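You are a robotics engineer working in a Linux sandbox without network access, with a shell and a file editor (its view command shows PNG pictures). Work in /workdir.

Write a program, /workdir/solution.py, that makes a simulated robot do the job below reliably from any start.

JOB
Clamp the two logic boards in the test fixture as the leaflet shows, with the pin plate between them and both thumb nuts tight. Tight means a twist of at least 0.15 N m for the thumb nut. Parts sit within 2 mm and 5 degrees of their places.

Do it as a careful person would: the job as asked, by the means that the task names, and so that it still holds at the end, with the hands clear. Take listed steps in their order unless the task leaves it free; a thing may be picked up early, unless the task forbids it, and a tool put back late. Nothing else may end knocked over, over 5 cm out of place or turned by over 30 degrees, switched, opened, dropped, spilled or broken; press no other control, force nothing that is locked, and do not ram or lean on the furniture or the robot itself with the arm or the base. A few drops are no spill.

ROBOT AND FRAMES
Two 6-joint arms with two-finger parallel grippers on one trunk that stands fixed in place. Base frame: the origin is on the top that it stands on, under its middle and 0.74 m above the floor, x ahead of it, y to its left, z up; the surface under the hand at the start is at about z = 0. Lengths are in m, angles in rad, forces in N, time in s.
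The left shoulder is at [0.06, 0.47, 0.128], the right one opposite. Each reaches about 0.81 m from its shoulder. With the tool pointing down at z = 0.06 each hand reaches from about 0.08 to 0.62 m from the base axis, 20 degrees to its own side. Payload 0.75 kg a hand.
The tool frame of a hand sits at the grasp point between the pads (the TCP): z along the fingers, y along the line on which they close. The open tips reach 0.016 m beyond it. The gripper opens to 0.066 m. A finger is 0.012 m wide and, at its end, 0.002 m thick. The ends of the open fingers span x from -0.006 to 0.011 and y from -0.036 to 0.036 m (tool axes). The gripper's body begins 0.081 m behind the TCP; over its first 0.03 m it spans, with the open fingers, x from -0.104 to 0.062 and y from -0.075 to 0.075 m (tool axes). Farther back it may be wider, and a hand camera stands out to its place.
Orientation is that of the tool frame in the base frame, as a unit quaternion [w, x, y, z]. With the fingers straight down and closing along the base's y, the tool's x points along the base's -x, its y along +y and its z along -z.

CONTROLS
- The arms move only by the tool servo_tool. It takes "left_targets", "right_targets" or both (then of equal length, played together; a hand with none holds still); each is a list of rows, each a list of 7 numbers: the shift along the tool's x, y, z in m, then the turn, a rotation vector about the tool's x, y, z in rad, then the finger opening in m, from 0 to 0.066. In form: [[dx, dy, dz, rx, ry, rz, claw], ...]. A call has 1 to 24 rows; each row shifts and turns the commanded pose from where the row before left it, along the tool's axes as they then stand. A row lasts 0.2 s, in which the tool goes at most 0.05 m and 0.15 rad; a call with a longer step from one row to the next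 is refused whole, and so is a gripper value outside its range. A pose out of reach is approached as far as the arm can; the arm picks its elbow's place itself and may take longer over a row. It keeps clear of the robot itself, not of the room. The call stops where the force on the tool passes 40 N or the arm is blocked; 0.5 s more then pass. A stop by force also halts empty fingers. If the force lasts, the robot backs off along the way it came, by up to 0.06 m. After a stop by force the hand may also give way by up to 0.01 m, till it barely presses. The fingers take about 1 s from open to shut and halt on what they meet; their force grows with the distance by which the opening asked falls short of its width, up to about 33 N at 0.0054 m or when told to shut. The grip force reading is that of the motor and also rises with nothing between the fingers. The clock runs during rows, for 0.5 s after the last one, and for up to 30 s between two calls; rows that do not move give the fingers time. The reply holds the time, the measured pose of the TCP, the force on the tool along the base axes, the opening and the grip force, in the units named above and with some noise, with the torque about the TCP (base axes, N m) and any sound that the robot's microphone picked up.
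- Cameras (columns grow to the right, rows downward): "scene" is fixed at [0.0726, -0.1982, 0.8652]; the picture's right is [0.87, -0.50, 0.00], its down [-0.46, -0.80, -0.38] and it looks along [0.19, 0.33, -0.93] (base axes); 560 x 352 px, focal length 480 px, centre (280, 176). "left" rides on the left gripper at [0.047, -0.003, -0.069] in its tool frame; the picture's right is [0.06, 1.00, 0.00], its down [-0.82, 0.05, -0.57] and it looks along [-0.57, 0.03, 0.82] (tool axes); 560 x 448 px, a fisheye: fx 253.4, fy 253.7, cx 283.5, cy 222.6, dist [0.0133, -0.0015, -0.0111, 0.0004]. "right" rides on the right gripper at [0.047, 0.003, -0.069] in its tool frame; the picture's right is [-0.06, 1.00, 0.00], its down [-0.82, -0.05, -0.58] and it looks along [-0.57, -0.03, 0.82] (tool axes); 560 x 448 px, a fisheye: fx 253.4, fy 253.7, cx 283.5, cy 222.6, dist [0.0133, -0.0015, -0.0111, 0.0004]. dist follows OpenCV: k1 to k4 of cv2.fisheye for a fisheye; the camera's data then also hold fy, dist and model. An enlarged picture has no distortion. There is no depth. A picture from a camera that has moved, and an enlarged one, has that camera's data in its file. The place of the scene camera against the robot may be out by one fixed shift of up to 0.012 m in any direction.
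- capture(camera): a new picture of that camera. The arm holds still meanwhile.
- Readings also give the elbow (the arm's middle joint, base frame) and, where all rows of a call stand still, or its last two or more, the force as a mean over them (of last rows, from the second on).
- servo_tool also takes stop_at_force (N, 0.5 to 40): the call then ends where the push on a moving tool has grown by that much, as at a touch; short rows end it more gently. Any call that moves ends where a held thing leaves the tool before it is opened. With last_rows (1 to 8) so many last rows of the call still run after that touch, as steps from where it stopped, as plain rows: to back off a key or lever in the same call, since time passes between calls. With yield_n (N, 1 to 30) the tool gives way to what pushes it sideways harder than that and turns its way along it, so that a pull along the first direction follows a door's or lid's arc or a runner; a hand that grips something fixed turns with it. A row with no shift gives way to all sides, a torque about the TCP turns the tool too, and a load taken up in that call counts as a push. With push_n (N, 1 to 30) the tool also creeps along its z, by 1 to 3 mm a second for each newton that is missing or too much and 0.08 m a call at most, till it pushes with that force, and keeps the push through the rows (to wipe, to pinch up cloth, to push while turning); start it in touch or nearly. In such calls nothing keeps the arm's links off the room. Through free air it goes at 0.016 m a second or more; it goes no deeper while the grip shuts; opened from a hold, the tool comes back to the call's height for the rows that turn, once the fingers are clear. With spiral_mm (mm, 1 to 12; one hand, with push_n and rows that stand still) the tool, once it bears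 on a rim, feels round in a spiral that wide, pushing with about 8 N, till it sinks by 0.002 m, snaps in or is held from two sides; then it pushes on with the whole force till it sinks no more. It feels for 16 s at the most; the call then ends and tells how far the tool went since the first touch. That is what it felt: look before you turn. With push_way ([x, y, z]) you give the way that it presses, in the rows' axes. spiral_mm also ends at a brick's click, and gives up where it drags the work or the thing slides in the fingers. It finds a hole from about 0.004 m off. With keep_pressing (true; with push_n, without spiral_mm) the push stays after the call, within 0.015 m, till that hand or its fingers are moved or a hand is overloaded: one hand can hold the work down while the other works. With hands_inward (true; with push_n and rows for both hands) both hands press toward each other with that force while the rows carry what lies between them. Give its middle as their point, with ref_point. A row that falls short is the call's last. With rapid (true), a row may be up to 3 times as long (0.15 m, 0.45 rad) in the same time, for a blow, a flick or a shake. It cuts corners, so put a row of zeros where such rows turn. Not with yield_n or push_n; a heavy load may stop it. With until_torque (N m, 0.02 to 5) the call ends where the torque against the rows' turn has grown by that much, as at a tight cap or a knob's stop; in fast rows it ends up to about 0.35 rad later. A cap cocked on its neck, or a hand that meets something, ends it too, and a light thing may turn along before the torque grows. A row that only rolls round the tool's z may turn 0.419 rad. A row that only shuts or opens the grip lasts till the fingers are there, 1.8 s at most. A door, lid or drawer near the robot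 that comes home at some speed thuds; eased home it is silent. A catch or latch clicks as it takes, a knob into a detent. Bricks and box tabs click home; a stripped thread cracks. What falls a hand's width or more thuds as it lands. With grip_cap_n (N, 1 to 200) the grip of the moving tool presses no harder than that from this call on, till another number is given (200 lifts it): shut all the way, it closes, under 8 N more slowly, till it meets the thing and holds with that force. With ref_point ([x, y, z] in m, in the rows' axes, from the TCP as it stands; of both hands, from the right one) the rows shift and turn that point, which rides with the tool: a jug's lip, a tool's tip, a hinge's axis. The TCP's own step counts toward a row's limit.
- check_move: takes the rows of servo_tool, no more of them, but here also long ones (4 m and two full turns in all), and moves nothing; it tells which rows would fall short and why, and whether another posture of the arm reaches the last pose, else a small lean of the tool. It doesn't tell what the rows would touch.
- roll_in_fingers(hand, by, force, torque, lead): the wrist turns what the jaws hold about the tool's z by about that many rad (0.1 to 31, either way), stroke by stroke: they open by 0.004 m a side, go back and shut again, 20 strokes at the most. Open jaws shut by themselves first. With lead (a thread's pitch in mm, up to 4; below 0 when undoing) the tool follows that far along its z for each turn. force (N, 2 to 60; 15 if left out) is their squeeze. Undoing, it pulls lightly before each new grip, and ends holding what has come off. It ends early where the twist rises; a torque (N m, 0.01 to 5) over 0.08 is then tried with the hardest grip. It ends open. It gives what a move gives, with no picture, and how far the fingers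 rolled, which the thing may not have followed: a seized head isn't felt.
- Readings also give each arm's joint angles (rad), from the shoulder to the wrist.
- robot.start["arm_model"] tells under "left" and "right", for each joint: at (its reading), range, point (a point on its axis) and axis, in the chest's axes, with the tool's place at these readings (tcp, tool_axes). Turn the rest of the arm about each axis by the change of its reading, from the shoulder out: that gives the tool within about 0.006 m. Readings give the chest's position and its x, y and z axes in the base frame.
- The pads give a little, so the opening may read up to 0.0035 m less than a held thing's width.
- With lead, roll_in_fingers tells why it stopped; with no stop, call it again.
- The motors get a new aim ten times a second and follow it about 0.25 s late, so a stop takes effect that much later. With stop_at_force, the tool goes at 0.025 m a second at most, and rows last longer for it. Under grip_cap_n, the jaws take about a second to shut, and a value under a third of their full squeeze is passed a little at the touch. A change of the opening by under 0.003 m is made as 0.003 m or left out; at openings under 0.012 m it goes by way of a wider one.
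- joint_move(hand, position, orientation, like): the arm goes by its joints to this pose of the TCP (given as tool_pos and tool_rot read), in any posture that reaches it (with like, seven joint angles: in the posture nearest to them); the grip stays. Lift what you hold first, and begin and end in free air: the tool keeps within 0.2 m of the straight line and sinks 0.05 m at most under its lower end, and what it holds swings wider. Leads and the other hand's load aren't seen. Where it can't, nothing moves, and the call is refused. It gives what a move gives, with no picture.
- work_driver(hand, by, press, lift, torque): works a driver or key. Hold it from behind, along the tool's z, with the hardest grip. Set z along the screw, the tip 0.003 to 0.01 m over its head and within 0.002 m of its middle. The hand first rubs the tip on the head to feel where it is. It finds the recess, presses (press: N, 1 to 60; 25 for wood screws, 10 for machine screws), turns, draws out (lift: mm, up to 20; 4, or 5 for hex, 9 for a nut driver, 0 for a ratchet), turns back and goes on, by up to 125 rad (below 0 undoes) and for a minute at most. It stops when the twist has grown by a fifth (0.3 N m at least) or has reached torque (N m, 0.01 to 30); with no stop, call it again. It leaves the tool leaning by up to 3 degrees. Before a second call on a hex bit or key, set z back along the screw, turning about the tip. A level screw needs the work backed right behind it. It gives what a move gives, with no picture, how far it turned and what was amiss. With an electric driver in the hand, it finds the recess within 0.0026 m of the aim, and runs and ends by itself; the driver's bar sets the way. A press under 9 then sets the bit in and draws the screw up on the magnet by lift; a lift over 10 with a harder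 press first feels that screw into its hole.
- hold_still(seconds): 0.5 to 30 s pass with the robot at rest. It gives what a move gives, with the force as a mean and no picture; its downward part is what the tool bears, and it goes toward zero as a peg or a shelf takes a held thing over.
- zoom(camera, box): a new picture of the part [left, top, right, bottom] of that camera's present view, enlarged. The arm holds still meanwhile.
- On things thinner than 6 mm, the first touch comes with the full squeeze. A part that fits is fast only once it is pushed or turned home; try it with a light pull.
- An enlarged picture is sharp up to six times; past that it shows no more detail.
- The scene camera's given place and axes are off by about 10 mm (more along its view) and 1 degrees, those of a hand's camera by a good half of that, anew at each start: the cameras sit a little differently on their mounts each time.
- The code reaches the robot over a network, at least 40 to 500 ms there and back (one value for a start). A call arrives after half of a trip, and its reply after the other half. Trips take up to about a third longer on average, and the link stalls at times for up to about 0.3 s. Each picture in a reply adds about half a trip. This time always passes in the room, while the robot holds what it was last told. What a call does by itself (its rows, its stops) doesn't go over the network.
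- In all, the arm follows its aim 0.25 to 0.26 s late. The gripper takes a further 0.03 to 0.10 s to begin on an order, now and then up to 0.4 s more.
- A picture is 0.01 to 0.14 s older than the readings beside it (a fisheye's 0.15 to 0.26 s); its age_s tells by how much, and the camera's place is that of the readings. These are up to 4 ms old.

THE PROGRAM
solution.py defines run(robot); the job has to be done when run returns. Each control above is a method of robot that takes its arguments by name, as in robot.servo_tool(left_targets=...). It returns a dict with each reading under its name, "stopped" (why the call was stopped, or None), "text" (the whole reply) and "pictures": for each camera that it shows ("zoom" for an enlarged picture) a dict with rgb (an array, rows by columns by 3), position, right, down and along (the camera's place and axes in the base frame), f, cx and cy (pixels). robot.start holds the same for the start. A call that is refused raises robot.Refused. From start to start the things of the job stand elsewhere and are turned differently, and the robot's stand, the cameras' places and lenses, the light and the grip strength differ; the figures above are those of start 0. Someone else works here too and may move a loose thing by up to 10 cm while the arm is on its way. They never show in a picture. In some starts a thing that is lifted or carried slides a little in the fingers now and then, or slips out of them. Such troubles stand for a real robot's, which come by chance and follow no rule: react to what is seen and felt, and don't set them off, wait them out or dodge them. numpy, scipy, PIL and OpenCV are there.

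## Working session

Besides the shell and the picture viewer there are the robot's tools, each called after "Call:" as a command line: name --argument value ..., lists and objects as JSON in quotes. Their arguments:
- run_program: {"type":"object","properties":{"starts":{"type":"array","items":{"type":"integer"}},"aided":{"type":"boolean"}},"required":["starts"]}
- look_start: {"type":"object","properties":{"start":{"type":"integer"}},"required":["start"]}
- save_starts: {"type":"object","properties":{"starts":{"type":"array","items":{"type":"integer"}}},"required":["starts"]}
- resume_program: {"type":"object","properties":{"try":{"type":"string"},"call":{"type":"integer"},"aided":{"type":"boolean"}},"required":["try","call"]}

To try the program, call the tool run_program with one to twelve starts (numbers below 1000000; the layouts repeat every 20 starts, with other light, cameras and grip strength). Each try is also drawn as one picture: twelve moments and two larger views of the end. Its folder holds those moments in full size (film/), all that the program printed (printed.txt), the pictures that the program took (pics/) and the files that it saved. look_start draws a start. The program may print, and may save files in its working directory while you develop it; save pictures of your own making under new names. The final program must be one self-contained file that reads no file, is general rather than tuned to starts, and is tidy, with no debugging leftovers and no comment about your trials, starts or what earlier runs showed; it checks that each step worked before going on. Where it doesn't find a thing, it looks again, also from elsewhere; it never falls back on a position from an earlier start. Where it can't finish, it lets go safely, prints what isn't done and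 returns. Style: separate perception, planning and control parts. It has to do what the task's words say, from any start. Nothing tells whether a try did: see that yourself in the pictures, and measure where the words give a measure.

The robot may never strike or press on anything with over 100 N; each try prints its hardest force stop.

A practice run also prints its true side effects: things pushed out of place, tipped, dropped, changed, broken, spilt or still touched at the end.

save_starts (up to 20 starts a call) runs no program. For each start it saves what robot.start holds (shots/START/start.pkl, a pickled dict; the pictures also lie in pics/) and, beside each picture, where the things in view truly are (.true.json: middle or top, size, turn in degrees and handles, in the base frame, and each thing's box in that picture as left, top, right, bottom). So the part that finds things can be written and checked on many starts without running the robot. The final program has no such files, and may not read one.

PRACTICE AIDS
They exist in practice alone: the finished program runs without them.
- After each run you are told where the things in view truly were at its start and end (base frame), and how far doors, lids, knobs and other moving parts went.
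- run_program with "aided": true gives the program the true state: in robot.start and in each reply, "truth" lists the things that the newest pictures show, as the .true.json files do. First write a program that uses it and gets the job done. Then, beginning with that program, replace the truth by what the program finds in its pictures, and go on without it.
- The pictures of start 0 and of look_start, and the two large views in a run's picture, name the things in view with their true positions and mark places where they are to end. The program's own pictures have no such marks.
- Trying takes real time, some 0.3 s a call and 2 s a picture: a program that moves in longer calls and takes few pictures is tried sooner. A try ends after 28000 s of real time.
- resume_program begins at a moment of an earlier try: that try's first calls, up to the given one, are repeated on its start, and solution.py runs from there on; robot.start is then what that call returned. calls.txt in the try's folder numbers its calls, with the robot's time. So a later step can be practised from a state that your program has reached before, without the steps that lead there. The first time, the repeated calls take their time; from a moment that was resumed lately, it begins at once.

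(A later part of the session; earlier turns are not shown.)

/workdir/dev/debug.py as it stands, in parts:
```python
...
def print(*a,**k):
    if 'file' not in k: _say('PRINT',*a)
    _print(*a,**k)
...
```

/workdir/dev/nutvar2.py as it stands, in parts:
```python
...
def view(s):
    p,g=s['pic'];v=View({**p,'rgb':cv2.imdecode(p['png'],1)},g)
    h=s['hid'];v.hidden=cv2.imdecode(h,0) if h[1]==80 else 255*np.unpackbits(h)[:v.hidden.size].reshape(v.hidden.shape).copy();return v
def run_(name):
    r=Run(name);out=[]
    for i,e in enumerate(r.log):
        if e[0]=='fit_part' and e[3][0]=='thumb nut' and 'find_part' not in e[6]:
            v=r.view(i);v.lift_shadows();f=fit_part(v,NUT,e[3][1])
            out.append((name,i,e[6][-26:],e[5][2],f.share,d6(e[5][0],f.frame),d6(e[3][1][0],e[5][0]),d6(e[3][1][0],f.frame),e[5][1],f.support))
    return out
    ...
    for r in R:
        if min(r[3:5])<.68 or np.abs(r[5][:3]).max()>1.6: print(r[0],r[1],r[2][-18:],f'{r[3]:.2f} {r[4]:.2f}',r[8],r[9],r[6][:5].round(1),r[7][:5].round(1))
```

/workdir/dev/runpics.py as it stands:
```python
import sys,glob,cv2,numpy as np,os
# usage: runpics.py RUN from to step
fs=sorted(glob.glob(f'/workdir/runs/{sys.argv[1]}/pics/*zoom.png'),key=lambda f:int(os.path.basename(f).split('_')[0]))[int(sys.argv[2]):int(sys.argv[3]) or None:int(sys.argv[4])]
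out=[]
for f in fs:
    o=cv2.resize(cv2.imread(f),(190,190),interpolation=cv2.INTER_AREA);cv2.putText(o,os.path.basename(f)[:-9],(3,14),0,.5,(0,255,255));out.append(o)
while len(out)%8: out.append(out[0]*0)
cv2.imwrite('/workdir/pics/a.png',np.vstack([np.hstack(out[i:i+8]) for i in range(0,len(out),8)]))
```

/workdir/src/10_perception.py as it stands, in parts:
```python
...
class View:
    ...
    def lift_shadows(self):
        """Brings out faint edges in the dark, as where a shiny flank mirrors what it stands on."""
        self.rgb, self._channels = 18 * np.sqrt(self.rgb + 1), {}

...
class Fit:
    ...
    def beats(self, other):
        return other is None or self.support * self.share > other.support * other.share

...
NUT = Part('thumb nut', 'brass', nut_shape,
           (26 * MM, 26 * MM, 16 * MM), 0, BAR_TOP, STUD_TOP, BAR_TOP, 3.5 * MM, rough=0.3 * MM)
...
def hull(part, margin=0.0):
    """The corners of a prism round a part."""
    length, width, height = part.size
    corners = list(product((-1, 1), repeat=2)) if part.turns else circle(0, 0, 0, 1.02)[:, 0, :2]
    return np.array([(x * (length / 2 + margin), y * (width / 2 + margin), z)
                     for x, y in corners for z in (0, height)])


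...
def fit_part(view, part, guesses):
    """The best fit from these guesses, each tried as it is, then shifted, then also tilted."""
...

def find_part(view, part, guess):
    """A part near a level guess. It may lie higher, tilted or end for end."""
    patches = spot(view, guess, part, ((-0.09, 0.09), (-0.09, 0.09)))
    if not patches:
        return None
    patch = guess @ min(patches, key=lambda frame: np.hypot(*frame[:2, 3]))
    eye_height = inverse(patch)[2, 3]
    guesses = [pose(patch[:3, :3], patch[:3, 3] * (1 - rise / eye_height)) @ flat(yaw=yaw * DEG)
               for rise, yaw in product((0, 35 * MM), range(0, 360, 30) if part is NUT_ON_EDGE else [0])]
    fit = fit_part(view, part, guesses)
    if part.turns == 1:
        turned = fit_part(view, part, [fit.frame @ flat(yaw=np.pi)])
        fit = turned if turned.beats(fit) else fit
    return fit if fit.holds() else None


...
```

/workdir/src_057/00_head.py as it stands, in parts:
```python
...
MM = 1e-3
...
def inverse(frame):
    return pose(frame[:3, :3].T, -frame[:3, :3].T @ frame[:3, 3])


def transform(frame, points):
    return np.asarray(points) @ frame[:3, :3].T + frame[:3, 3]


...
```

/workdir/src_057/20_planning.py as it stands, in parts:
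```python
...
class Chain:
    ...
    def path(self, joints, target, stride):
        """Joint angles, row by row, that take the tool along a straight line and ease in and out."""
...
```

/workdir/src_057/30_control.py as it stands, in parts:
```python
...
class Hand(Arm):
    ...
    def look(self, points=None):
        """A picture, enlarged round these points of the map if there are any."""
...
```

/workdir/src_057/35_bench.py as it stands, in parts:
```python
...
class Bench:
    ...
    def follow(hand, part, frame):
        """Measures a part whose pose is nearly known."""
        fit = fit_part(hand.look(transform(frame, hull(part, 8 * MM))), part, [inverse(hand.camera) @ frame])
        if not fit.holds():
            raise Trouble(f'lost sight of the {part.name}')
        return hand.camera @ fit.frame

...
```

View /workdir/pics/a.png

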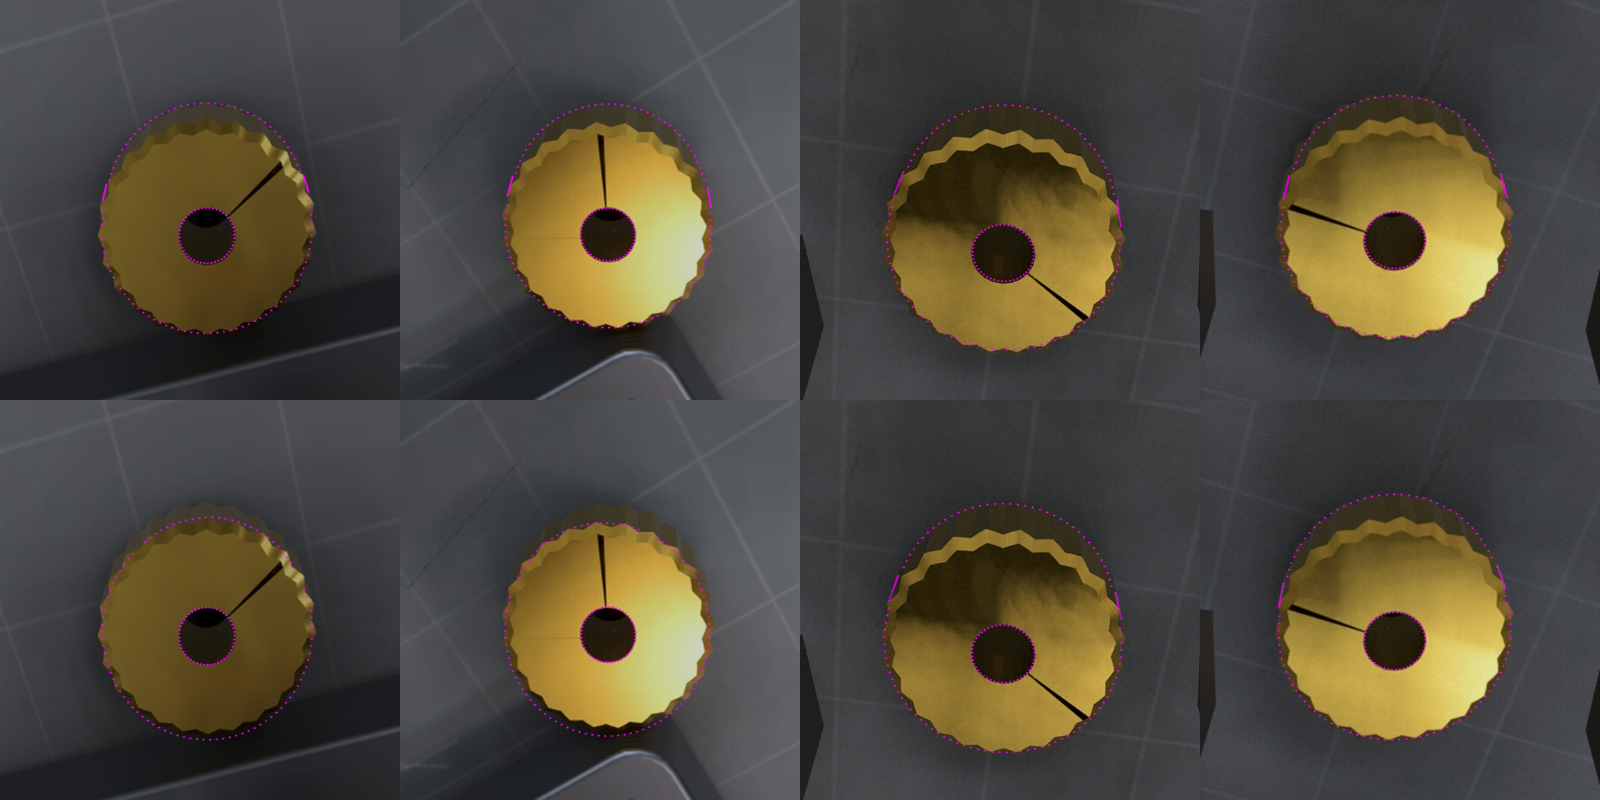

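```bash
cd /workdir && cp src_057/35_bench.py src/35_bench.py && python3 - <<'E'
p='src/10_perception.py';s=open(p).read()
s=s.replace('''def find_part(view, part, guess):
''','''def track_part(view, part, guess):
    """A part whose pose is nearly known. A nut is fitted both with and without its shadows lifted."""
    fit = fit_part(view, part, [guess])
    if part is not NUT:
        return fit
    view.lift_shadows()
    lifted = fit_part(view, part, [guess])
    return lifted if lifted.beats(fit) else fit


def find_part(view, part, guess):
''',1);open(p,'w').write(s)
p='src/35_bench.py';s=open(p).read()
s=s.replace('''fit = fit_part(hand.look(transform(frame, hull(part, 8 * MM))), part, [inverse(hand.camera) @ frame])''','''fit = track_part(hand.look(transform(frame, hull(part, 8 * MM))), part, inverse(hand.camera) @ frame)''',1);open(p,'w').write(s)
E
diff -r src_057 src; cd dev && sed -i 's/v.lift_shadows();f=fit_part(v,NUT,e\[3\]\[1\])/f=track_part(v,NUT,e[3][1][0])/; s/if min(r\[3:5\])<.68 or np.abs(r\[5\]\[:3\]).max()>1.6:/if r[3]>.5 and np.abs(r[5][:3]).max()>1.6 or r[3]<.5<r[4]:/' nutvar2.py && OMP_NUM_THREADS=1 python3 nutvar2.py | sed 's/  */ /g' | grep -v "^median\|^p95\|^max"; cd .. && dev/build.sh
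```

```text
diff -r src_057/10_perception.py src/10_perception.py
58a59,62
>     def lift_shadows(self):
>         """Brings out faint edges in the dark, as where a shiny flank mirrors what it stands on."""
>         self.rgb, self._channels = 18 * np.sqrt(self.rgb + 1), {}
> 
477a482,491
> 
> 
> def track_part(view, part, guess):
>     """A part whose pose is nearly known. A nut is fitted both with and without its shadows lifted."""
>     fit = fit_part(view, part, [guess])
>     if part is not NUT:
>         return fit
>     view.lift_shadows()
>     lifted = fit_part(view, part, [guess])
>     return lifted if lifted.beats(fit) else fit
diff -r src_057/35_bench.py src/35_bench.py
165c165
<         fit = fit_part(hand.look(transform(frame, hull(part, 8 * MM))), part, [inverse(hand.camera) @ frame])
---
>         fit = track_part(hand.look(transform(frame, hull(part, 8 * MM))), part, inverse(hand.camera) @ frame)
regrip
1635
[[0.57 0.73 0.8 0.87 0.9 ]
 [0.81 0.83 0.86 0.9 0.94]]
[-0. -0. -0.05 -0. 0. 0. ]
[0.19 0.18 0.37 0.48 0.49 0.04]
[ 0.61 6.28 7.08 18.33 2.61 0.63]
pick_up
73
[[0.73 0.74 0.76 0.8 0.85]
 [0.76 0.78 0.81 0.86 0.89]]
[ 0. -0. 0.14 -0.02 0.03 0. ]
[0.21 0.27 0.94 1.31 1.1 0.38]
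[0.61 1.08 1.72 2.54 1.88 0.76]
thread_on
576
[[0.63 0.79 0.83 0.91 0.94]
 [0.64 0.84 0.9 0.96 0.97]]
[-0. -0. -0.1 -0. 0. 0. ]
[0.26 0.24 0.41 0.72 0.79 0.06]
[0.55 0.6 0.84 1.47 1.67 0.2 ]
take/follow
457
[[0.55 0.62 0.78 0.83 0.89]
 [0.58 0.71 0.83 0.88 0.93]]
[-0. 0. 0.05 0. 0.04 0. ]
[0.25 0.25 0.66 1.11 0.91 0.16]
[ 3.9 5.05 5.93 3.63 10.76 1.38]
032_start217 101 take/follow 0.82 0.86 137 145 [-0.6 -0.8 1.8 0.5 1.7] [ 0.1 -1.3 3.5 1.2 0.5]
033_start308 121 down/regrip/follow 0.66 0.96 95 161 [ 0.2 8.3 -5.7 17.1 0.4] [ 0.1 0.2 -0.8 -0.8 0.1]
040_start15 113 take/follow 0.78 0.87 131 146 [-0.8 -0.4 1.3 -0.5 -1.1] [-1.5 -0.2 3.1 -1.7 -0.2]
047_start15 116 take/follow 0.76 0.86 128 145 [ 1.3 -0.9 2.3 0.5 1.3] [ 2.1 -1.1 4. 1.6 0.2]
047_start2 214 take/follow 0.80 0.85 134 143 [ 0.8 0.1 1.1 0.1 -0.1] [ 1.4 0. 2.7 -1.8 -0.9]
049_start18 170 take/follow 0.55 0.58 66 75 [-0.6 0.1 0.4 -1.4 4.2] [-4.1 0.3 -4.6 -3.5 -6.5]
049_start18 211 take/follow 0.63 0.74 83 87 [ 2.7 3.5 -4.6 -7.3 6.1] [-0.4 -0.8 2.3 -3.7 2.5]
055_start7 80 ake/pick_up/follow 0.79 0.85 133 143 [ 0.9 -0. 3.8 -0.2 0.8] [1.6 0.2 5.5 1.3 1.1]
056_start15 123 ake/pick_up/follow 0.79 0.87 133 146 [ 0.6 0.4 2.7 -2.7 0.4] [ 0.6 1.6 4.3 -0.1 2.2]
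059_start103009 107 hten/regrip/follow 0.57 0.91 96 153 [ 0.4 2.2 -3.4 -19.4 -2.2] [-0.1 0.4 -0. -1.1 0.4]
059_start103009 111 regrip/follow 0.67 0.86 113 144 [-0. 2. -2. 4.2 0.9] [ 0.1 -0. -0.1 -0.6 0.4]
```

```bash
cd /workdir && python3 dev/runpics.py 058_start99018 44 92 1
```

```text
(no output)
```

View /workdir/pics/a.png

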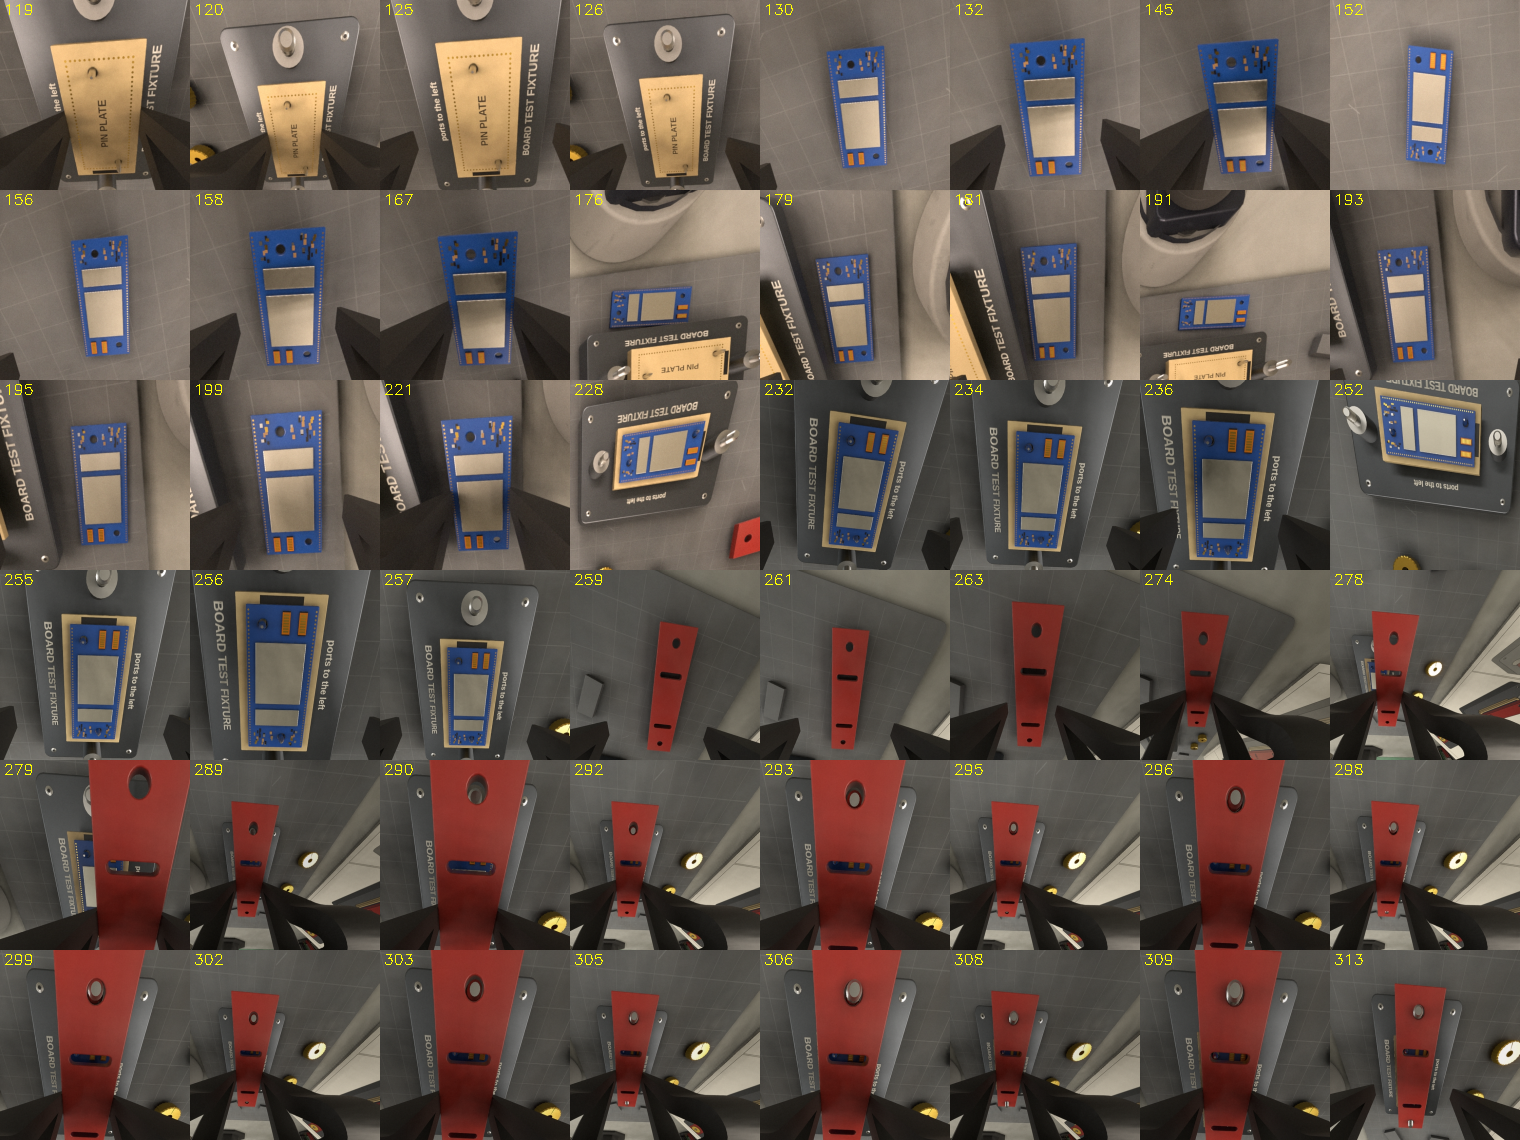

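```bash
cd /workdir && cp solution.py solution_060.py && cp -r src src_060 && awk 'length>120' solution.py | wc -l && grep -c "_LOG\|_MOST_PICS" solution.py; wc -l solution.py
```

```text
0
0
1898 solution.py
```

Call:
run_program --starts '[103009,105000,106001,107003,108005,109006,110008,111010,112012,113014,114016,115018]'

```text
start 103009: the program ran to its end; ended at 670 s after 598 calls; force stops 0; side effects: none; picture: runs/060_start103009/film.png
truly, at the start (base frame, m): green logic board middle [0.235, 0.125, 0.016], turned -104.0 degrees; pin plate middle [0.222, -0.17, 0.017], turned -69.0 degrees; blue logic board middle [0.322, -0.175, 0.016], turned -12.0 degrees; pressure bar middle [0.32, 0.145, 0.018], turned -81.0 degrees; thumb nut middle [0.35, 0.01, 0.014], turned 90.0 degrees; thumb nut middle [0.35, -0.06, 0.014], turned 90.0 degrees; test fixture middle [0.255, -0.025, 0.035], turned -90.0 degrees; test fixture leaflet middle [0.535, -0.087, 0.133], turned -88.0 degrees; grey job board middle [0.28, -0.025, 0.007], turned -90.0 degrees; marker pen middle [0.633, -0.418, 0.072], turned 17.0 degrees; pen middle [0.655, -0.421, 0.075], turned -152.0 degrees; pen pot middle [0.631, -0.435, 0.049], turned -90.0 degrees
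truly, at the end (base frame, m): green logic board middle [0.255, -0.025, 0.036], turned -90.0 degrees; pin plate middle [0.255, -0.025, 0.041], turned -90.0 degrees; blue logic board middle [0.255, -0.025, 0.045], turned -90.0 degrees; pressure bar middle [0.255, -0.025, 0.051], turned -90.0 degrees; thumb nut middle [0.255, 0.027, 0.063], turned -127.0 degrees; thumb nut middle [0.255, -0.077, 0.063], turned -170.0 degrees; pencil middle [0.603, -0.419, 0.089], turned -29.0 degrees; pen middle [0.606, -0.45, 0.075], turned 29.0 degrees; test fixture leaflet middle [0.535, -0.087, 0.133], turned -88.0 degrees; marker pen middle [0.633, -0.418, 0.072], turned 17.0 degrees; tissue box middle [0.6, 0.505, 0.085], turned -82.0 degrees; pen middle [0.655, -0.421, 0.075], turned -152.0 degrees; pen pot middle [0.631, -0.435, 0.049], turned -90.0 degrees; pencil middle [0.658, -0.45, 0.089], turned 150.0 degrees; test fixture middle [0.255, -0.025, 0.035], turned -90.0 degrees; grey job board middle [0.28, -0.025, 0.007], turned -90.0 degrees
Done: the boards are clamped and both thumb nuts are tight.

start 105000: the program ran to its end; ended at 702 s after 618 calls; force stops 0; side effects: none; picture: runs/060_start105000/film.png
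truly, at the start (base frame, m): green logic board middle [0.235, 0.175, 0.016], turned -104.0 degrees; pin plate middle [0.222, -0.12, 0.017], turned -69.0 degrees; blue logic board middle [0.322, -0.125, 0.016], turned -12.0 degrees; pressure bar middle [0.32, 0.195, 0.018], turned -81.0 degrees; thumb nut middle [0.332, 0.069, 0.014], turned 100.0 degrees; thumb nut middle [0.35, -0.01, 0.014], turned 90.0 degrees; test fixture middle [0.255, 0.025, 0.035], turned -90.0 degrees; grey job board middle [0.28, 0.025, 0.007], turned -90.0 degrees; test fixture leaflet middle [0.529, 0.055, 0.133], turned -88.0 degrees; tissue box middle [0.6, 0.555, 0.085], turned -82.0 degrees; pencil middle [0.603, -0.369, 0.089], turned -29.0 degrees; pen middle [0.606, -0.4, 0.075], turned 29.0 degrees; marker pen middle [0.633, -0.368, 0.072], turned 17.0 degrees; pen middle [0.655, -0.371, 0.075], turned -152.0 degrees; pen pot middle [0.631, -0.385, 0.049], turned -90.0 degrees; pen middle [0.629, -0.413, 0.075], turned 91.0 degrees
truly, at the end (base frame, m): green logic board middle [0.255, 0.025, 0.036], turned -91.0 degrees; pin plate middle [0.255, 0.025, 0.041], turned -90.0 degrees; blue logic board middle [0.255, 0.025, 0.045], turned -90.0 degrees; pressure bar middle [0.255, 0.025, 0.051], turned -90.0 degrees; thumb nut middle [0.255, 0.077, 0.063], turned -68.0 degrees; thumb nut middle [0.255, -0.027, 0.063], turned 127.0 degrees; pencil middle [0.603, -0.369, 0.089], turned -29.0 degrees; pen middle [0.606, -0.4, 0.075], turned 29.0 degrees; pen middle [0.629, -0.413, 0.075], turned 91.0 degrees; marker pen middle [0.633, -0.368, 0.072], turned 17.0 degrees; pen middle [0.655, -0.371, 0.075], turned -152.0 degrees; pencil middle [0.658, -0.4, 0.089], turned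 150.0 degrees; pen pot middle [0.631, -0.385, 0.049], turned -90.0 degrees; test fixture leaflet middle [0.529, 0.055, 0.133], turned -88.0 degrees; test fixture middle [0.255, 0.025, 0.035], turned -90.0 degrees; duct tape middle [0.6, -0.51, 0.024], turned -90.0 degrees
thumb nut: it sits badly in the fingers
thumb nut: the left arm stopped in row 1 (left hand): the held thing left the tool; the commanded pose is now the measured one
Done: the boards are clamped and both thumb nuts are tight.

start 106001: the program ran to its end; ended at 2220 s after 1895 calls; force stops 0; side effects: none; picture: runs/060_start106001/film.png
truly, at the start (base frame, m): green logic board middle [0.185, 0.125, 0.016], turned -104.0 degrees; pin plate middle [0.172, -0.17, 0.017], turned -69.0 degrees; blue logic board middle [0.272, -0.175, 0.016], turned -12.0 degrees; pressure bar middle [0.27, 0.145, 0.018], turned -81.0 degrees; thumb nut middle [0.287, 0.01, 0.014], turned 124.0 degrees; thumb nut middle [0.3, -0.06, 0.014], turned 90.0 degrees; test fixture leaflet middle [0.477, -0.108, 0.133], turned -93.0 degrees; test fixture middle [0.205, -0.025, 0.035], turned -90.0 degrees; grey job board middle [0.23, -0.025, 0.007], turned -90.0 degrees; pencil middle [0.553, -0.419, 0.089], turned -29.0 degrees; marker pen middle [0.583, -0.418, 0.072], turned 17.0 degrees; pen middle [0.556, -0.45, 0.075], turned 29.0 degrees; pen middle [0.605, -0.421, 0.075], turned -152.0 degrees; pen pot middle [0.581, -0.435, 0.049], turned -90.0 degrees; pen middle [0.579, -0.463, 0.075], turned 91.0 degrees; pencil middle [0.608, -0.45, 0.089], turned 150.0 degrees
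truly, at the end (base frame, m): pin plate middle [0.205, -0.025, 0.041], turned -90.0 degrees; blue logic board middle [0.205, -0.025, 0.045], turned -90.0 degrees; pressure bar middle [0.205, -0.025, 0.052], turned -90.0 degrees; thumb nut middle [0.205, 0.027, 0.063], turned -100.0 degrees; thumb nut middle [0.362, 0.021, 0.011], turned 131.0 degrees; pencil middle [0.553, -0.419, 0.089], turned -29.0 degrees; pen middle [0.556, -0.45, 0.075], turned 29.0 degrees; test fixture leaflet middle [0.477, -0.108, 0.133], turned -93.0 degrees; marker pen middle [0.583, -0.418, 0.072], turned 17.0 degrees; pen middle [0.579, -0.463, 0.075], turned 91.0 degrees; tissue box middle [0.55, 0.505, 0.085], turned -82.0 degrees; pen middle [0.605, -0.421, 0.075], turned -152.0 degrees; pencil middle [0.608, -0.45, 0.089], turned 150.0 degrees; pen pot middle [0.581, -0.435, 0.049], turned -90.0 degrees; duct tape middle [0.55, -0.56, 0.024], turned -90.0 degrees; test fixture middle [0.205, -0.025, 0.035], turned -90.0 degrees
thumb nut: lost sight of the thumb nut
thumb nut: the right arm stopped in row 7 (right hand): the held thing left the tool; the commanded pose is now the measured one
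thumb nut: the thumb nut is nowhere to be seen
thumb nut: the thumb nut is nowhere to be seen
thumb nut: the thumb nut is nowhere to be seen
thumb nut: the thumb nut is nowhere to be seen
thumb nut: the thumb nut is nowhere to be seen
thumb nut: the thumb nut is nowhere to be seen
thumb nut: the thumb nut is nowhere to be seen
thumb nut: the thumb nut is nowhere to be seen
thumb nut: the thumb nut is nowhere to be seen
thumb nut: the thumb nut is nowhere to be seen
thumb nut: the thumb nut is nowhere to be seen
Gave up: the thumb nut would not go on. Not done: thumb nut

start 107003: the program ran to its end; ended at 744 s after 578 calls; force stops 0; side effects: none; picture: runs/060_start107003/film.png
truly, at the start (base frame, m): green logic board middle [0.185, 0.125, 0.016], turned -104.0 degrees; pin plate middle [0.172, -0.17, 0.017], turned -69.0 degrees; blue logic board middle [0.272, -0.175, 0.016], turned -12.0 degrees; pressure bar middle [0.27, 0.145, 0.018], turned -81.0 degrees; thumb nut middle [0.31, -0.006, 0.014], turned 53.0 degrees; thumb nut middle [0.3, -0.06, 0.014], turned 90.0 degrees; test fixture leaflet middle [0.494, 0.008, 0.133], turned -84.0 degrees; test fixture middle [0.205, -0.025, 0.035], turned -90.0 degrees; grey job board middle [0.23, -0.025, 0.007], turned -90.0 degrees; pen middle [0.605, -0.421, 0.075], turned -152.0 degrees; pen pot middle [0.581, -0.435, 0.049], turned -90.0 degrees
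truly, at the end (base frame, m): green logic board middle [0.204, -0.026, 0.036], turned -90.0 degrees; pin plate middle [0.204, -0.025, 0.041], turned -90.0 degrees; blue logic board middle [0.204, -0.026, 0.045], turned -89.0 degrees; pressure bar middle [0.204, -0.025, 0.051], turned -90.0 degrees; thumb nut middle [0.204, 0.026, 0.063], turned 73.0 degrees; thumb nut middle [0.204, -0.078, 0.063], turned 151.0 degrees; pencil middle [0.553, -0.419, 0.089], turned -29.0 degrees; pen middle [0.556, -0.45, 0.075], turned 29.0 degrees; marker pen middle [0.583, -0.418, 0.072], turned 17.0 degrees; pen middle [0.579, -0.463, 0.075], turned 91.0 degrees; pen middle [0.605, -0.421, 0.075], turned -152.0 degrees; pencil middle [0.608, -0.45, 0.089], turned 150.0 degrees; tissue box middle [0.55, 0.505, 0.085], turned -82.0 degrees; pen pot middle [0.581, -0.435, 0.049], turned -90.0 degrees; duct tape middle [0.55, -0.56, 0.024], turned -90.0 degrees; test fixture leaflet middle [0.494, 0.008, 0.133], turned -84.0 degrees
thumb nut: lost sight of the thumb nut
Done: the boards are clamped and both thumb nuts are tight.

start 108005: the program ran to its end; ended at 859 s after 594 calls; force stops 0; side effects: none; picture: runs/060_start108005/film.png
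truly, at the start (base frame, m): green logic board middle [0.185, 0.175, 0.016], turned -104.0 degrees; pin plate middle [0.172, -0.12, 0.017], turned -69.0 degrees; blue logic board middle [0.272, -0.125, 0.016], turned -12.0 degrees; pressure bar middle [0.27, 0.195, 0.018], turned -81.0 degrees; thumb nut middle [0.3, 0.06, 0.014], turned 90.0 degrees; thumb nut middle [0.316, -0.035, 0.014], turned 50.0 degrees; test fixture leaflet middle [0.504, 0.011, 0.133], turned -89.0 degrees; test fixture middle [0.205, 0.025, 0.035], turned -90.0 degrees; grey job board middle [0.23, 0.025, 0.007], turned -90.0 degrees; pencil middle [0.553, -0.369, 0.089], turned -29.0 degrees; marker pen middle [0.583, -0.368, 0.072], turned 17.0 degrees; pen middle [0.556, -0.4, 0.075], turned 29.0 degrees; pen middle [0.605, -0.371, 0.075], turned -152.0 degrees; pen pot middle [0.581, -0.384, 0.049], turned -90.0 degrees; pen middle [0.58, -0.412, 0.075], turned 91.0 degrees
truly, at the end (base frame, m): green logic board middle [0.205, 0.025, 0.036], turned -91.0 degrees; pin plate middle [0.205, 0.024, 0.041], turned -90.0 degrees; blue logic board middle [0.205, 0.024, 0.045], turned -90.0 degrees; pressure bar middle [0.204, 0.025, 0.051], turned -91.0 degrees; thumb nut middle [0.205, 0.076, 0.063], turned -53.0 degrees; thumb nut middle [0.204, -0.028, 0.063], turned -172.0 degrees; pencil middle [0.553, -0.369, 0.089], turned -29.0 degrees; pen middle [0.556, -0.4, 0.075], turned 29.0 degrees; marker pen middle [0.583, -0.368, 0.072], turned 17.0 degrees; pen middle [0.58, -0.412, 0.075], turned 91.0 degrees; pen middle [0.605, -0.371, 0.075], turned -152.0 degrees; pencil middle [0.608, -0.4, 0.089], turned 150.0 degrees; pen pot middle [0.581, -0.384, 0.049], turned -90.0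 degrees; duct tape middle [0.55, -0.51, 0.024], turned -90.0 degrees; tissue box middle [0.55, 0.555, 0.085], turned -82.0 degrees; test fixture leaflet middle [0.504, 0.011, 0.133], turned -89.0 degrees
Done: the boards are clamped and both thumb nuts are tight.

start 109006: the program ran to its end; ended at 764 s after 555 calls; force stops 0; side effects: none; picture: runs/060_start109006/film.png
truly, at the start (base frame, m): green logic board middle [0.185, 0.125, 0.016], turned -104.0 degrees; pin plate middle [0.172, -0.17, 0.017], turned -69.0 degrees; blue logic board middle [0.272, -0.175, 0.016], turned -12.0 degrees; pressure bar middle [0.27, 0.145, 0.018], turned -81.0 degrees; thumb nut middle [0.313, 0.024, 0.014], turned -45.0 degrees; thumb nut middle [0.3, -0.06, 0.014], turned 90.0 degrees; test fixture leaflet middle [0.495, 0.056, 0.133], turned -85.0 degrees; test fixture middle [0.205, -0.025, 0.035], turned -90.0 degrees; grey job board middle [0.23, -0.025, 0.007], turned -90.0 degrees; pencil middle [0.553, -0.419, 0.089], turned -29.0 degrees; marker pen middle [0.583, -0.418, 0.072], turned 17.0 degrees; pen middle [0.556, -0.45, 0.075], turned 29.0 degrees; pen pot middle [0.581, -0.435, 0.049], turned -90.0 degrees
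truly, at the end (base frame, m): green logic board middle [0.205, -0.025, 0.036], turned -90.0 degrees; pin plate middle [0.205, -0.026, 0.041], turned -90.0 degrees; blue logic board middle [0.205, -0.026, 0.045], turned -90.0 degrees; pressure bar middle [0.205, -0.026, 0.051], turned -90.0 degrees; thumb nut middle [0.205, 0.027, 0.063], turned 85.0 degrees; thumb nut middle [0.205, -0.077, 0.063], turned 125.0 degrees; pencil middle [0.553, -0.419, 0.089], turned -29.0 degrees; pen middle [0.556, -0.45, 0.075], turned 29.0 degrees; marker pen middle [0.583, -0.418, 0.072], turned 17.0 degrees; pen middle [0.579, -0.463, 0.075], turned 91.0 degrees; pen middle [0.605, -0.421, 0.075], turned -152.0 degrees; pencil middle [0.608, -0.45, 0.089], turned 150.0 degrees; pen pot middle [0.581, -0.435, 0.049], turned -90.0 degrees; tissue box middle [0.55, 0.505, 0.085], turned -82.0 degrees; test fixture leaflet middle [0.495, 0.056, 0.133], turned -85.0 degrees; duct tape middle [0.55, -0.56, 0.024], turned -90.0 degrees
Done: the boards are clamped and both thumb nuts are tight.

start 110008: the program ran to its end; ended at 644 s after 576 calls; force stops 0; side effects: none; picture: runs/060_start110008/film.png
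truly, at the start (base frame, m): green logic board middle [0.135, 0.175, 0.016], turned -104.0 degrees; pin plate middle [0.122, -0.12, 0.017], turned -69.0 degrees; blue logic board middle [0.222, -0.125, 0.016], turned -12.0 degrees; pressure bar middle [0.22, 0.195, 0.018], turned -81.0 degrees; thumb nut middle [0.243, 0.035, 0.014], turned 22.0 degrees; thumb nut middle [0.25, -0.01, 0.014], turned 90.0 degrees; test fixture leaflet middle [0.457, 0.004, 0.133], turned -96.0 degrees; grey job board middle [0.18, 0.025, 0.007], turned -90.0 degrees; test fixture middle [0.155, 0.025, 0.035], turned -90.0 degrees; pen middle [0.555, -0.371, 0.075], turned -152.0 degrees; pen pot middle [0.531, -0.384, 0.049], turned -90.0 degrees; pencil middle [0.558, -0.4, 0.089], turned 150.0 degrees
truly, at the end (base frame, m): green logic board middle [0.155, 0.025, 0.036], turned -90.0 degrees; pin plate middle [0.161, -0.089, 0.009], turned -76.0 degrees; blue logic board middle [0.222, -0.125, 0.016], turned -12.0 degrees; pressure bar middle [0.22, 0.195, 0.018], turned -81.0 degrees; thumb nut middle [0.243, 0.035, 0.014], turned 22.0 degrees; thumb nut middle [0.25, -0.01, 0.014], turned 90.0 degrees; pencil middle [0.503, -0.369, 0.089], turned -29.0 degrees; pen middle [0.506, -0.4, 0.075], turned 29.0 degrees; marker pen middle [0.533, -0.368, 0.072], turned 17.0 degrees; pen middle [0.53, -0.412, 0.075], turned 91.0 degrees; pen middle [0.555, -0.371, 0.075], turned -152.0 degrees; pencil middle [0.558, -0.4, 0.089], turned 150.0 degrees; pen pot middle [0.531, -0.384, 0.049], turned -90.0 degrees; duct tape middle [0.5, -0.51, 0.024], turned -90.0 degrees; tissue box middle [0.5, 0.555, 0.085], turned -82.0 degrees; test fixture leaflet middle [0.457, 0.004,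 0.133], turned -96.0 degrees
pin plate: the right arm stopped in row 6 (right hand): the held thing left the tool; the commanded pose is now the measured one
pin plate: the pin plate is nowhere to be seen
pin plate: the pin plate is nowhere to be seen
pin plate: the pin plate is nowhere to be seen
pin plate: the pin plate is nowhere to be seen
pin plate: the pin plate is nowhere to be seen
pin plate: the pin plate is nowhere to be seen
pin plate: the pin plate is nowhere to be seen
pin plate: the pin plate is nowhere to be seen
pin plate: the pin plate is nowhere to be seen
pin plate: the pin plate is nowhere to be seen
pin plate: the pin plate is nowhere to be seen
Gave up: the pin plate would not go on. Not done: pin plate, blue logic board, pressure bar, thumb nut, thumb nut

start 111010: the program ran to its end; ended at 769 s after 609 calls; force stops 0; side effects: none; picture: runs/060_start111010/film.png
truly, at the start (base frame, m): green logic board middle [0.135, 0.125, 0.016], turned -104.0 degrees; pin plate middle [0.122, -0.17, 0.017], turned -69.0 degrees; blue logic board middle [0.222, -0.175, 0.016], turned -12.0 degrees; pressure bar middle [0.22, 0.145, 0.018], turned -81.0 degrees; thumb nut middle [0.25, 0.01, 0.014], turned 90.0 degrees; thumb nut middle [0.246, -0.078, 0.014], turned -125.0 degrees; test fixture leaflet middle [0.438, -0.018, 0.133], turned -86.0 degrees; grey job board middle [0.18, -0.025, 0.007], turned -90.0 degrees; test fixture middle [0.155, -0.025, 0.035], turned -90.0 degrees; pencil middle [0.503, -0.419, 0.089], turned -29.0 degrees; marker pen middle [0.533, -0.418, 0.072], turned 17.0 degrees; pen middle [0.506, -0.45, 0.075], turned 29.0 degrees; pen middle [0.555, -0.421, 0.075], turned -152.0 degrees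; pen pot middle [0.531, -0.435, 0.049], turned -90.0 degrees; pen middle [0.529, -0.463, 0.075], turned 91.0 degrees; pencil middle [0.558, -0.45, 0.089], turned 150.0 degrees
truly, at the end (base frame, m): green logic board middle [0.155, -0.025, 0.036], turned -90.0 degrees; pin plate middle [0.155, -0.025, 0.041], turned -90.0 degrees; blue logic board middle [0.155, -0.025, 0.045], turned -91.0 degrees; pressure bar middle [0.155, -0.025, 0.051], turned -91.0 degrees; thumb nut middle [0.155, 0.027, 0.063], turned 179.0 degrees; thumb nut middle [0.155, -0.077, 0.063], turned -68.0 degrees; pencil middle [0.503, -0.419, 0.089], turned -29.0 degrees; pen middle [0.506, -0.45, 0.075], turned 29.0 degrees; marker pen middle [0.533, -0.418, 0.072], turned 17.0 degrees; pen middle [0.529, -0.463, 0.075], turned 91.0 degrees; pen middle [0.555, -0.421, 0.075], turned -152.0 degrees; tissue box middle [0.5, 0.505, 0.085], turned -82.0 degrees; pencil middle [0.558, -0.45, 0.089], turned 150.0 degrees; pen pot middle [0.531, -0.435, 0.049], turned -90.0 degrees; duct tape middle [0.5, -0.56, 0.024], turned -90.0 degrees; test fixture leaflet middle [0.438, -0.018, 0.133], turned -86.0 degrees
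thumb nut: lost sight of the thumb nut
Done: the boards are clamped and both thumb nuts are tight.

start 112012: the program ran to its end; ended at 733 s after 621 calls; force stops 0; side effects: none; picture: runs/060_start112012/film.png
truly, at the start (base frame, m): green logic board middle [0.185, 0.125, 0.016], turned -104.0 degrees; pin plate middle [0.172, -0.17, 0.017], turned -69.0 degrees; blue logic board middle [0.272, -0.175, 0.016], turned -12.0 degrees; pressure bar middle [0.27, 0.145, 0.018], turned -81.0 degrees; thumb nut middle [0.29, 0.021, 0.014], turned -92.0 degrees; thumb nut middle [0.3, -0.06, 0.014], turned 90.0 degrees; test fixture leaflet middle [0.483, -0.113, 0.133], turned -87.0 degrees; test fixture middle [0.205, -0.025, 0.035], turned -90.0 degrees; grey job board middle [0.23, -0.025, 0.007], turned -90.0 degrees; pencil middle [0.553, -0.419, 0.089], turned -29.0 degrees; marker pen middle [0.583, -0.418, 0.072], turned 17.0 degrees; pen middle [0.605, -0.421, 0.075], turned -152.0 degrees; pen pot middle [0.581, -0.434, 0.049], turned -90.0 degrees
truly, at the end (base frame, m): green logic board middle [0.205, -0.026, 0.036], turned -90.0 degrees; pin plate middle [0.205, -0.026, 0.041], turned -90.0 degrees; blue logic board middle [0.205, -0.026, 0.045], turned -90.0 degrees; pressure bar middle [0.205, -0.026, 0.051], turned -90.0 degrees; thumb nut middle [0.205, 0.026, 0.063], turned 122.0 degrees; thumb nut middle [0.204, -0.078, 0.063], turned 120.0 degrees; pencil middle [0.553, -0.419, 0.089], turned -29.0 degrees; test fixture leaflet middle [0.483, -0.113, 0.133], turned -87.0 degrees; marker pen middle [0.583, -0.418, 0.072], turned 17.0 degrees; tissue box middle [0.55, 0.505, 0.085], turned -82.0 degrees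; pen middle [0.605, -0.421, 0.075], turned -152.0 degrees; pen pot middle [0.581, -0.434, 0.049], turned -90.0 degrees; duct tape middle [0.55, -0.56, 0.024], turned -90.0 degrees; test fixture middle [0.205, -0.026, 0.035], turned -90.0 degrees; grey job board middle [0.23, -0.026, 0.007], turned -90.0 degrees
Done: the boards are clamped and both thumb nuts are tight.

start 113014: the program ran to its end; ended at 783 s after 578 calls; force stops 0; side effects: none; picture: runs/060_start113014/film.png
truly, at the start (base frame, m): green logic board middle [0.285, 0.175, 0.016], turned -104.0 degrees; pin plate middle [0.272, -0.12, 0.017], turned -69.0 degrees; blue logic board middle [0.372, -0.125, 0.016], turned -12.0 degrees; pressure bar middle [0.37, 0.195, 0.018], turned -81.0 degrees; thumb nut middle [0.388, 0.051, 0.014], turned 22.0 degrees; thumb nut middle [0.4, -0.01, 0.014], turned 90.0 degrees; test fixture middle [0.305, 0.025, 0.035], turned -90.0 degrees; grey job board middle [0.33, 0.025, 0.007], turned -90.0 degrees; test fixture leaflet middle [0.6, -0.025, 0.133], turned -87.0 degrees; pencil middle [0.653, -0.369, 0.089], turned -29.0 degrees
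truly, at the end (base frame, m): pin plate middle [0.304, 0.026, 0.041], turned -90.0 degrees; blue logic board middle [0.304, 0.026, 0.045], turned -90.0 degrees; pressure bar middle [0.304, 0.026, 0.051], turned -90.0 degrees; thumb nut middle [0.304, 0.078, 0.063], turned -160.0 degrees; thumb nut middle [0.304, -0.026, 0.063], turned 111.0 degrees; pencil middle [0.653, -0.369, 0.089], turned -29.0 degrees; pen middle [0.656, -0.4, 0.075], turned 29.0 degrees; test fixture middle [0.304, 0.026, 0.035], turned -90.0 degrees; grey job board middle [0.329, 0.026, 0.007], turned -90.0 degrees; pen middle [0.68, -0.412, 0.075], turned 91.0 degrees; marker pen middle [0.683, -0.368, 0.072], turned 17.0 degrees; pen pot middle [0.681, -0.384, 0.049], turned -90.0 degrees; pencil middle [0.708, -0.4, 0.089], turned 150.0 degrees; duct tape middle [0.65, -0.51, 0.024], turned -90.0 degrees; tissue box middle [0.65, 0.555, 0.085], turned -82.0 degrees; test fixture leaflet middle [0.6, -0.025, 0.133], turned -87.0 degrees
thumb nut: the left arm stopped in row 7 (left hand): the held thing left the tool; the commanded pose is now the measured one
Done: the boards are clamped and both thumb nuts are tight.

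start 114016: the program ran to its end; ended at 684 s after 555 calls; force stops 0; side effects: none; picture: runs/060_start114016/film.png
truly, at the start (base frame, m): green logic board middle [0.185, 0.125, 0.016], turned -104.0 degrees; pin plate middle [0.172, -0.17, 0.017], turned -69.0 degrees; blue logic board middle [0.272, -0.175, 0.016], turned -12.0 degrees; pressure bar middle [0.27, 0.145, 0.018], turned -81.0 degrees; thumb nut middle [0.3, 0.01, 0.014], turned 90.0 degrees; thumb nut middle [0.3, -0.06, 0.014], turned 90.0 degrees; test fixture leaflet middle [0.494, 0.07, 0.133], turned -87.0 degrees; test fixture middle [0.205, -0.025, 0.035], turned -90.0 degrees; grey job board middle [0.23, -0.025, 0.007], turned -90.0 degrees; pencil middle [0.553, -0.419, 0.089], turned -29.0 degrees; pen middle [0.556, -0.45, 0.075], turned 29.0 degrees; marker pen middle [0.583, -0.418, 0.072], turned 17.0 degrees; pen middle [0.605, -0.421, 0.075], turned -152.0 degrees; pen pot middle [0.581, -0.434, 0.049], turned -90.0 degrees; pen middle [0.58, -0.462, 0.075], turned 91.0 degrees; pencil middle [0.608, -0.45, 0.089], turned 150.0 degrees
truly, at the end (base frame, m): green logic board middle [0.205, -0.025, 0.036], turned -90.0 degrees; pin plate middle [0.204, -0.026, 0.041], turned -90.0 degrees; blue logic board middle [0.204, -0.025, 0.045], turned -90.0 degrees; pressure bar middle [0.204, -0.025, 0.051], turned -90.0 degrees; thumb nut middle [0.204, 0.027, 0.063], turned -69.0 degrees; thumb nut middle [0.205, -0.077, 0.063], turned 120.0 degrees; pencil middle [0.553, -0.419, 0.089], turned -29.0 degrees; pen middle [0.556, -0.45, 0.075], turned 29.0 degrees; marker pen middle [0.583, -0.418, 0.072], turned 17.0 degrees; pen middle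 [0.58, -0.462, 0.075], turned 91.0 degrees; pen middle [0.605, -0.421, 0.075], turned -152.0 degrees; tissue box middle [0.55, 0.505, 0.085], turned -82.0 degrees; pencil middle [0.608, -0.45, 0.089], turned 150.0 degrees; pen pot middle [0.581, -0.434, 0.049], turned -90.0 degrees; test fixture leaflet middle [0.494, 0.07, 0.133], turned -87.0 degrees; duct tape middle [0.55, -0.56, 0.024], turned -90.0 degrees
Done: the boards are clamped and both thumb nuts are tight.

start 115018: the program ran to its end; ended at 678 s after 569 calls; force stops 0; side effects: none; picture: runs/060_start115018/film.png
truly, at the start (base frame, m): green logic board middle [0.135, 0.175, 0.016], turned -104.0 degrees; pin plate middle [0.122, -0.12, 0.017], turned -69.0 degrees; blue logic board middle [0.222, -0.125, 0.016], turned -12.0 degrees; pressure bar middle [0.22, 0.195, 0.018], turned -81.0 degrees; thumb nut middle [0.262, 0.053, 0.014], turned 110.0 degrees; thumb nut middle [0.25, -0.01, 0.014], turned 90.0 degrees; test fixture leaflet middle [0.441, 0.043, 0.133], turned -96.0 degrees; test fixture middle [0.155, 0.025, 0.035], turned -90.0 degrees; grey job board middle [0.18, 0.025, 0.007], turned -90.0 degrees; tissue box middle [0.5, 0.555, 0.085], turned -82.0 degrees; pencil middle [0.503, -0.369, 0.089], turned -29.0 degrees; marker pen middle [0.533, -0.368, 0.072], turned 17.0 degrees
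truly, at the end (base frame, m): pin plate middle [0.155, 0.026, 0.041], turned -90.0 degrees; blue logic board middle [0.155, 0.025, 0.045], turned -90.0 degrees; pressure bar middle [0.155, 0.025, 0.051], turned -90.0 degrees; thumb nut middle [0.155, 0.077, 0.063], turned -27.0 degrees; thumb nut middle [0.155, -0.027, 0.063], turned 168.0 degrees; pencil middle [0.503, -0.369, 0.089], turned -29.0 degrees; pen middle [0.506, -0.4, 0.075], turned 29.0 degrees; marker pen middle [0.533, -0.368, 0.072], turned 17.0 degrees; pen middle [0.53, -0.412, 0.075], turned 91.0 degrees; pen middle [0.555, -0.371, 0.075], turned -152.0 degrees; pencil middle [0.558, -0.4, 0.089], turned 150.0 degrees; pen pot middle [0.531, -0.384, 0.049], turned -90.0 degrees; tissue box middle [0.5, 0.555, 0.085], turned -82.0 degrees; duct tape middle [0.5, -0.51, 0.024], turned -90.0 degrees; test fixture leaflet middle [0.441, 0.043, 0.133], turned -96.0 degrees; grey job board middle [0.18, 0.025, 0.007], turned -90.0 degrees
thumb nut: lost sight of the thumb nut
Done: the boards are clamped and both thumb nuts are tight.
```

```bash
cd /workdir && python3 - <<'E'
import cv2,numpy as np,glob,os
rows=[]
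for run in ('060_start106001','060_start110008'):
    fs=sorted(glob.glob(f'runs/{run}/pics/*.png'),key=lambda f:int(os.path.basename(f).split('_')[0]))
    print(run,len(fs),[os.path.basename(f)[:-4] for f in fs if 'zoom' not in f][3:22])
    print(sorted(os.listdir(f'runs/{run}/film')))
    ov=[f for f in fs if 'zoom' not in f][5:9]
    rows.append(np.hstack([cv2.putText(cv2.imread(f)[:,40:520].copy(),os.path.basename(f),(3,14),0,.5,(0,255,255)) for f in ov]))
cv2.imwrite('pics/a.png',np.vstack(rows))
E
grep -n "WORK_DEPTH" src/*.py; sed -n 1,200p src/20_planning.py | grep -n "def \|^[A-Z_]* =" 
```

```text
060_start106001 1283 ['005_right', '022_left', '455_left', '477_right', '486_right', '495_right', '503_right', '511_right', '520_right', '528_right', '536_right', '545_right', '552_right', '560_right', '570_right', '580_left', '583_left', '586_left', '591_left']
['00_0s.png', '01_46s.png', '02_120s.png', '03_197s.png', '04_317s.png', '05_482s.png', '06_736s.png', '07_911s.png', '08_1127s.png', '09_1390s.png', '10_1905s.png', '11_2220s.png']
060_start110008 387 ['005_right', '021_left', '106_right', '110_right', '115_right', '118_right', '124_right', '127_right', '132_left', '137_left', '140_left', '143_left', '149_left', '154_left', '160_left', '163_left', '167_left', '170_left', '175_left']
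['00_0s.png', '01_31s.png', '02_64s.png', '03_91s.png', '04_121s.png', '05_151s.png', '06_215s.png', '07_270s.png', '08_337s.png', '09_420s.png', '10_578s.png', '11_644s.png']
src/20_planning.py:109:WORK_DEPTH = 0.14           # ahead of the fixture; beyond it stands the leaflet
src/20_planning.py:388:    into_leaflet = ((transform(tool, GRIPPER_BODY) - fixture[:3, 3]) @ (1, 0, -0.5)).max() - WORK_DEPTH
src/35_bench.py:124:            patches.sort(key=lambda patch: patch[0, 3] > hand.fixture[0, 3] + WORK_DEPTH + 20 * MM)
src/35_bench.py:147:        front = hand.fixture[0, 3] + WORK_DEPTH
13:def gap(start, end):
18:def bearing(start, end):
25:    def __init__(self, start, side):
37:    def forward(self, joints):
48:    def follow(self, target, joints):
59:    def solve(self, target, margin=0.03):
72:    def within_reach(self, target):
78:    def path(self, joints, target, stride):
97:    def yaw_for_roll(self, place, roll):
102:POINTING_DOWN = pose(np.diag([1.0, -1.0, -1.0]))
103:TRAVEL_HEIGHT = 95 * MM     # of the TCP over the fixture's foot
104:STROKE = 2.6                # the wrist turns a nut from -STROKE to STROKE
105:MOST_LEAN = 20 * DEG        # of the gripper over the bench, so that its body clears the studs
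106:FIXTURE_SIZE = (132 * MM, 80 * MM)
107:GRIPPER_BODY = [(x, y, -81 * MM) for x in (-104 * MM, 62 * MM) for y in (-75 * MM, 75 * MM)]
108:TRUNK_ROOM = 30 * MM        # round the base's axis
109:WORK_DEPTH = 0.14           # ahead of the fixture; beyond it stands the leaflet
111:UPRIGHTS = np.array([(x, 0, 42, 7) for x in (-STUD_X, STUD_X)] + [(x, y, 42, 2) for x, y in PINS]) * MM
114:def grip_pose(part, yaw, pitch=0.0):
121:def gripped_as(part, frame):
129:def clear_opening(part):
134:def strain(hand, tools):
145:def room_at(points, fixture, things):
152:def room_at_uprights(tool, opening, fixture):
159:def into_trunk(tool):
166:def crowding(tool, opening, fixture, things):
182:    def repeats(self, other):
186:    def lookout(self):
191:    def from_goal(self, frame):
195:    def is_detour(self):
199:    def swing(self):
```

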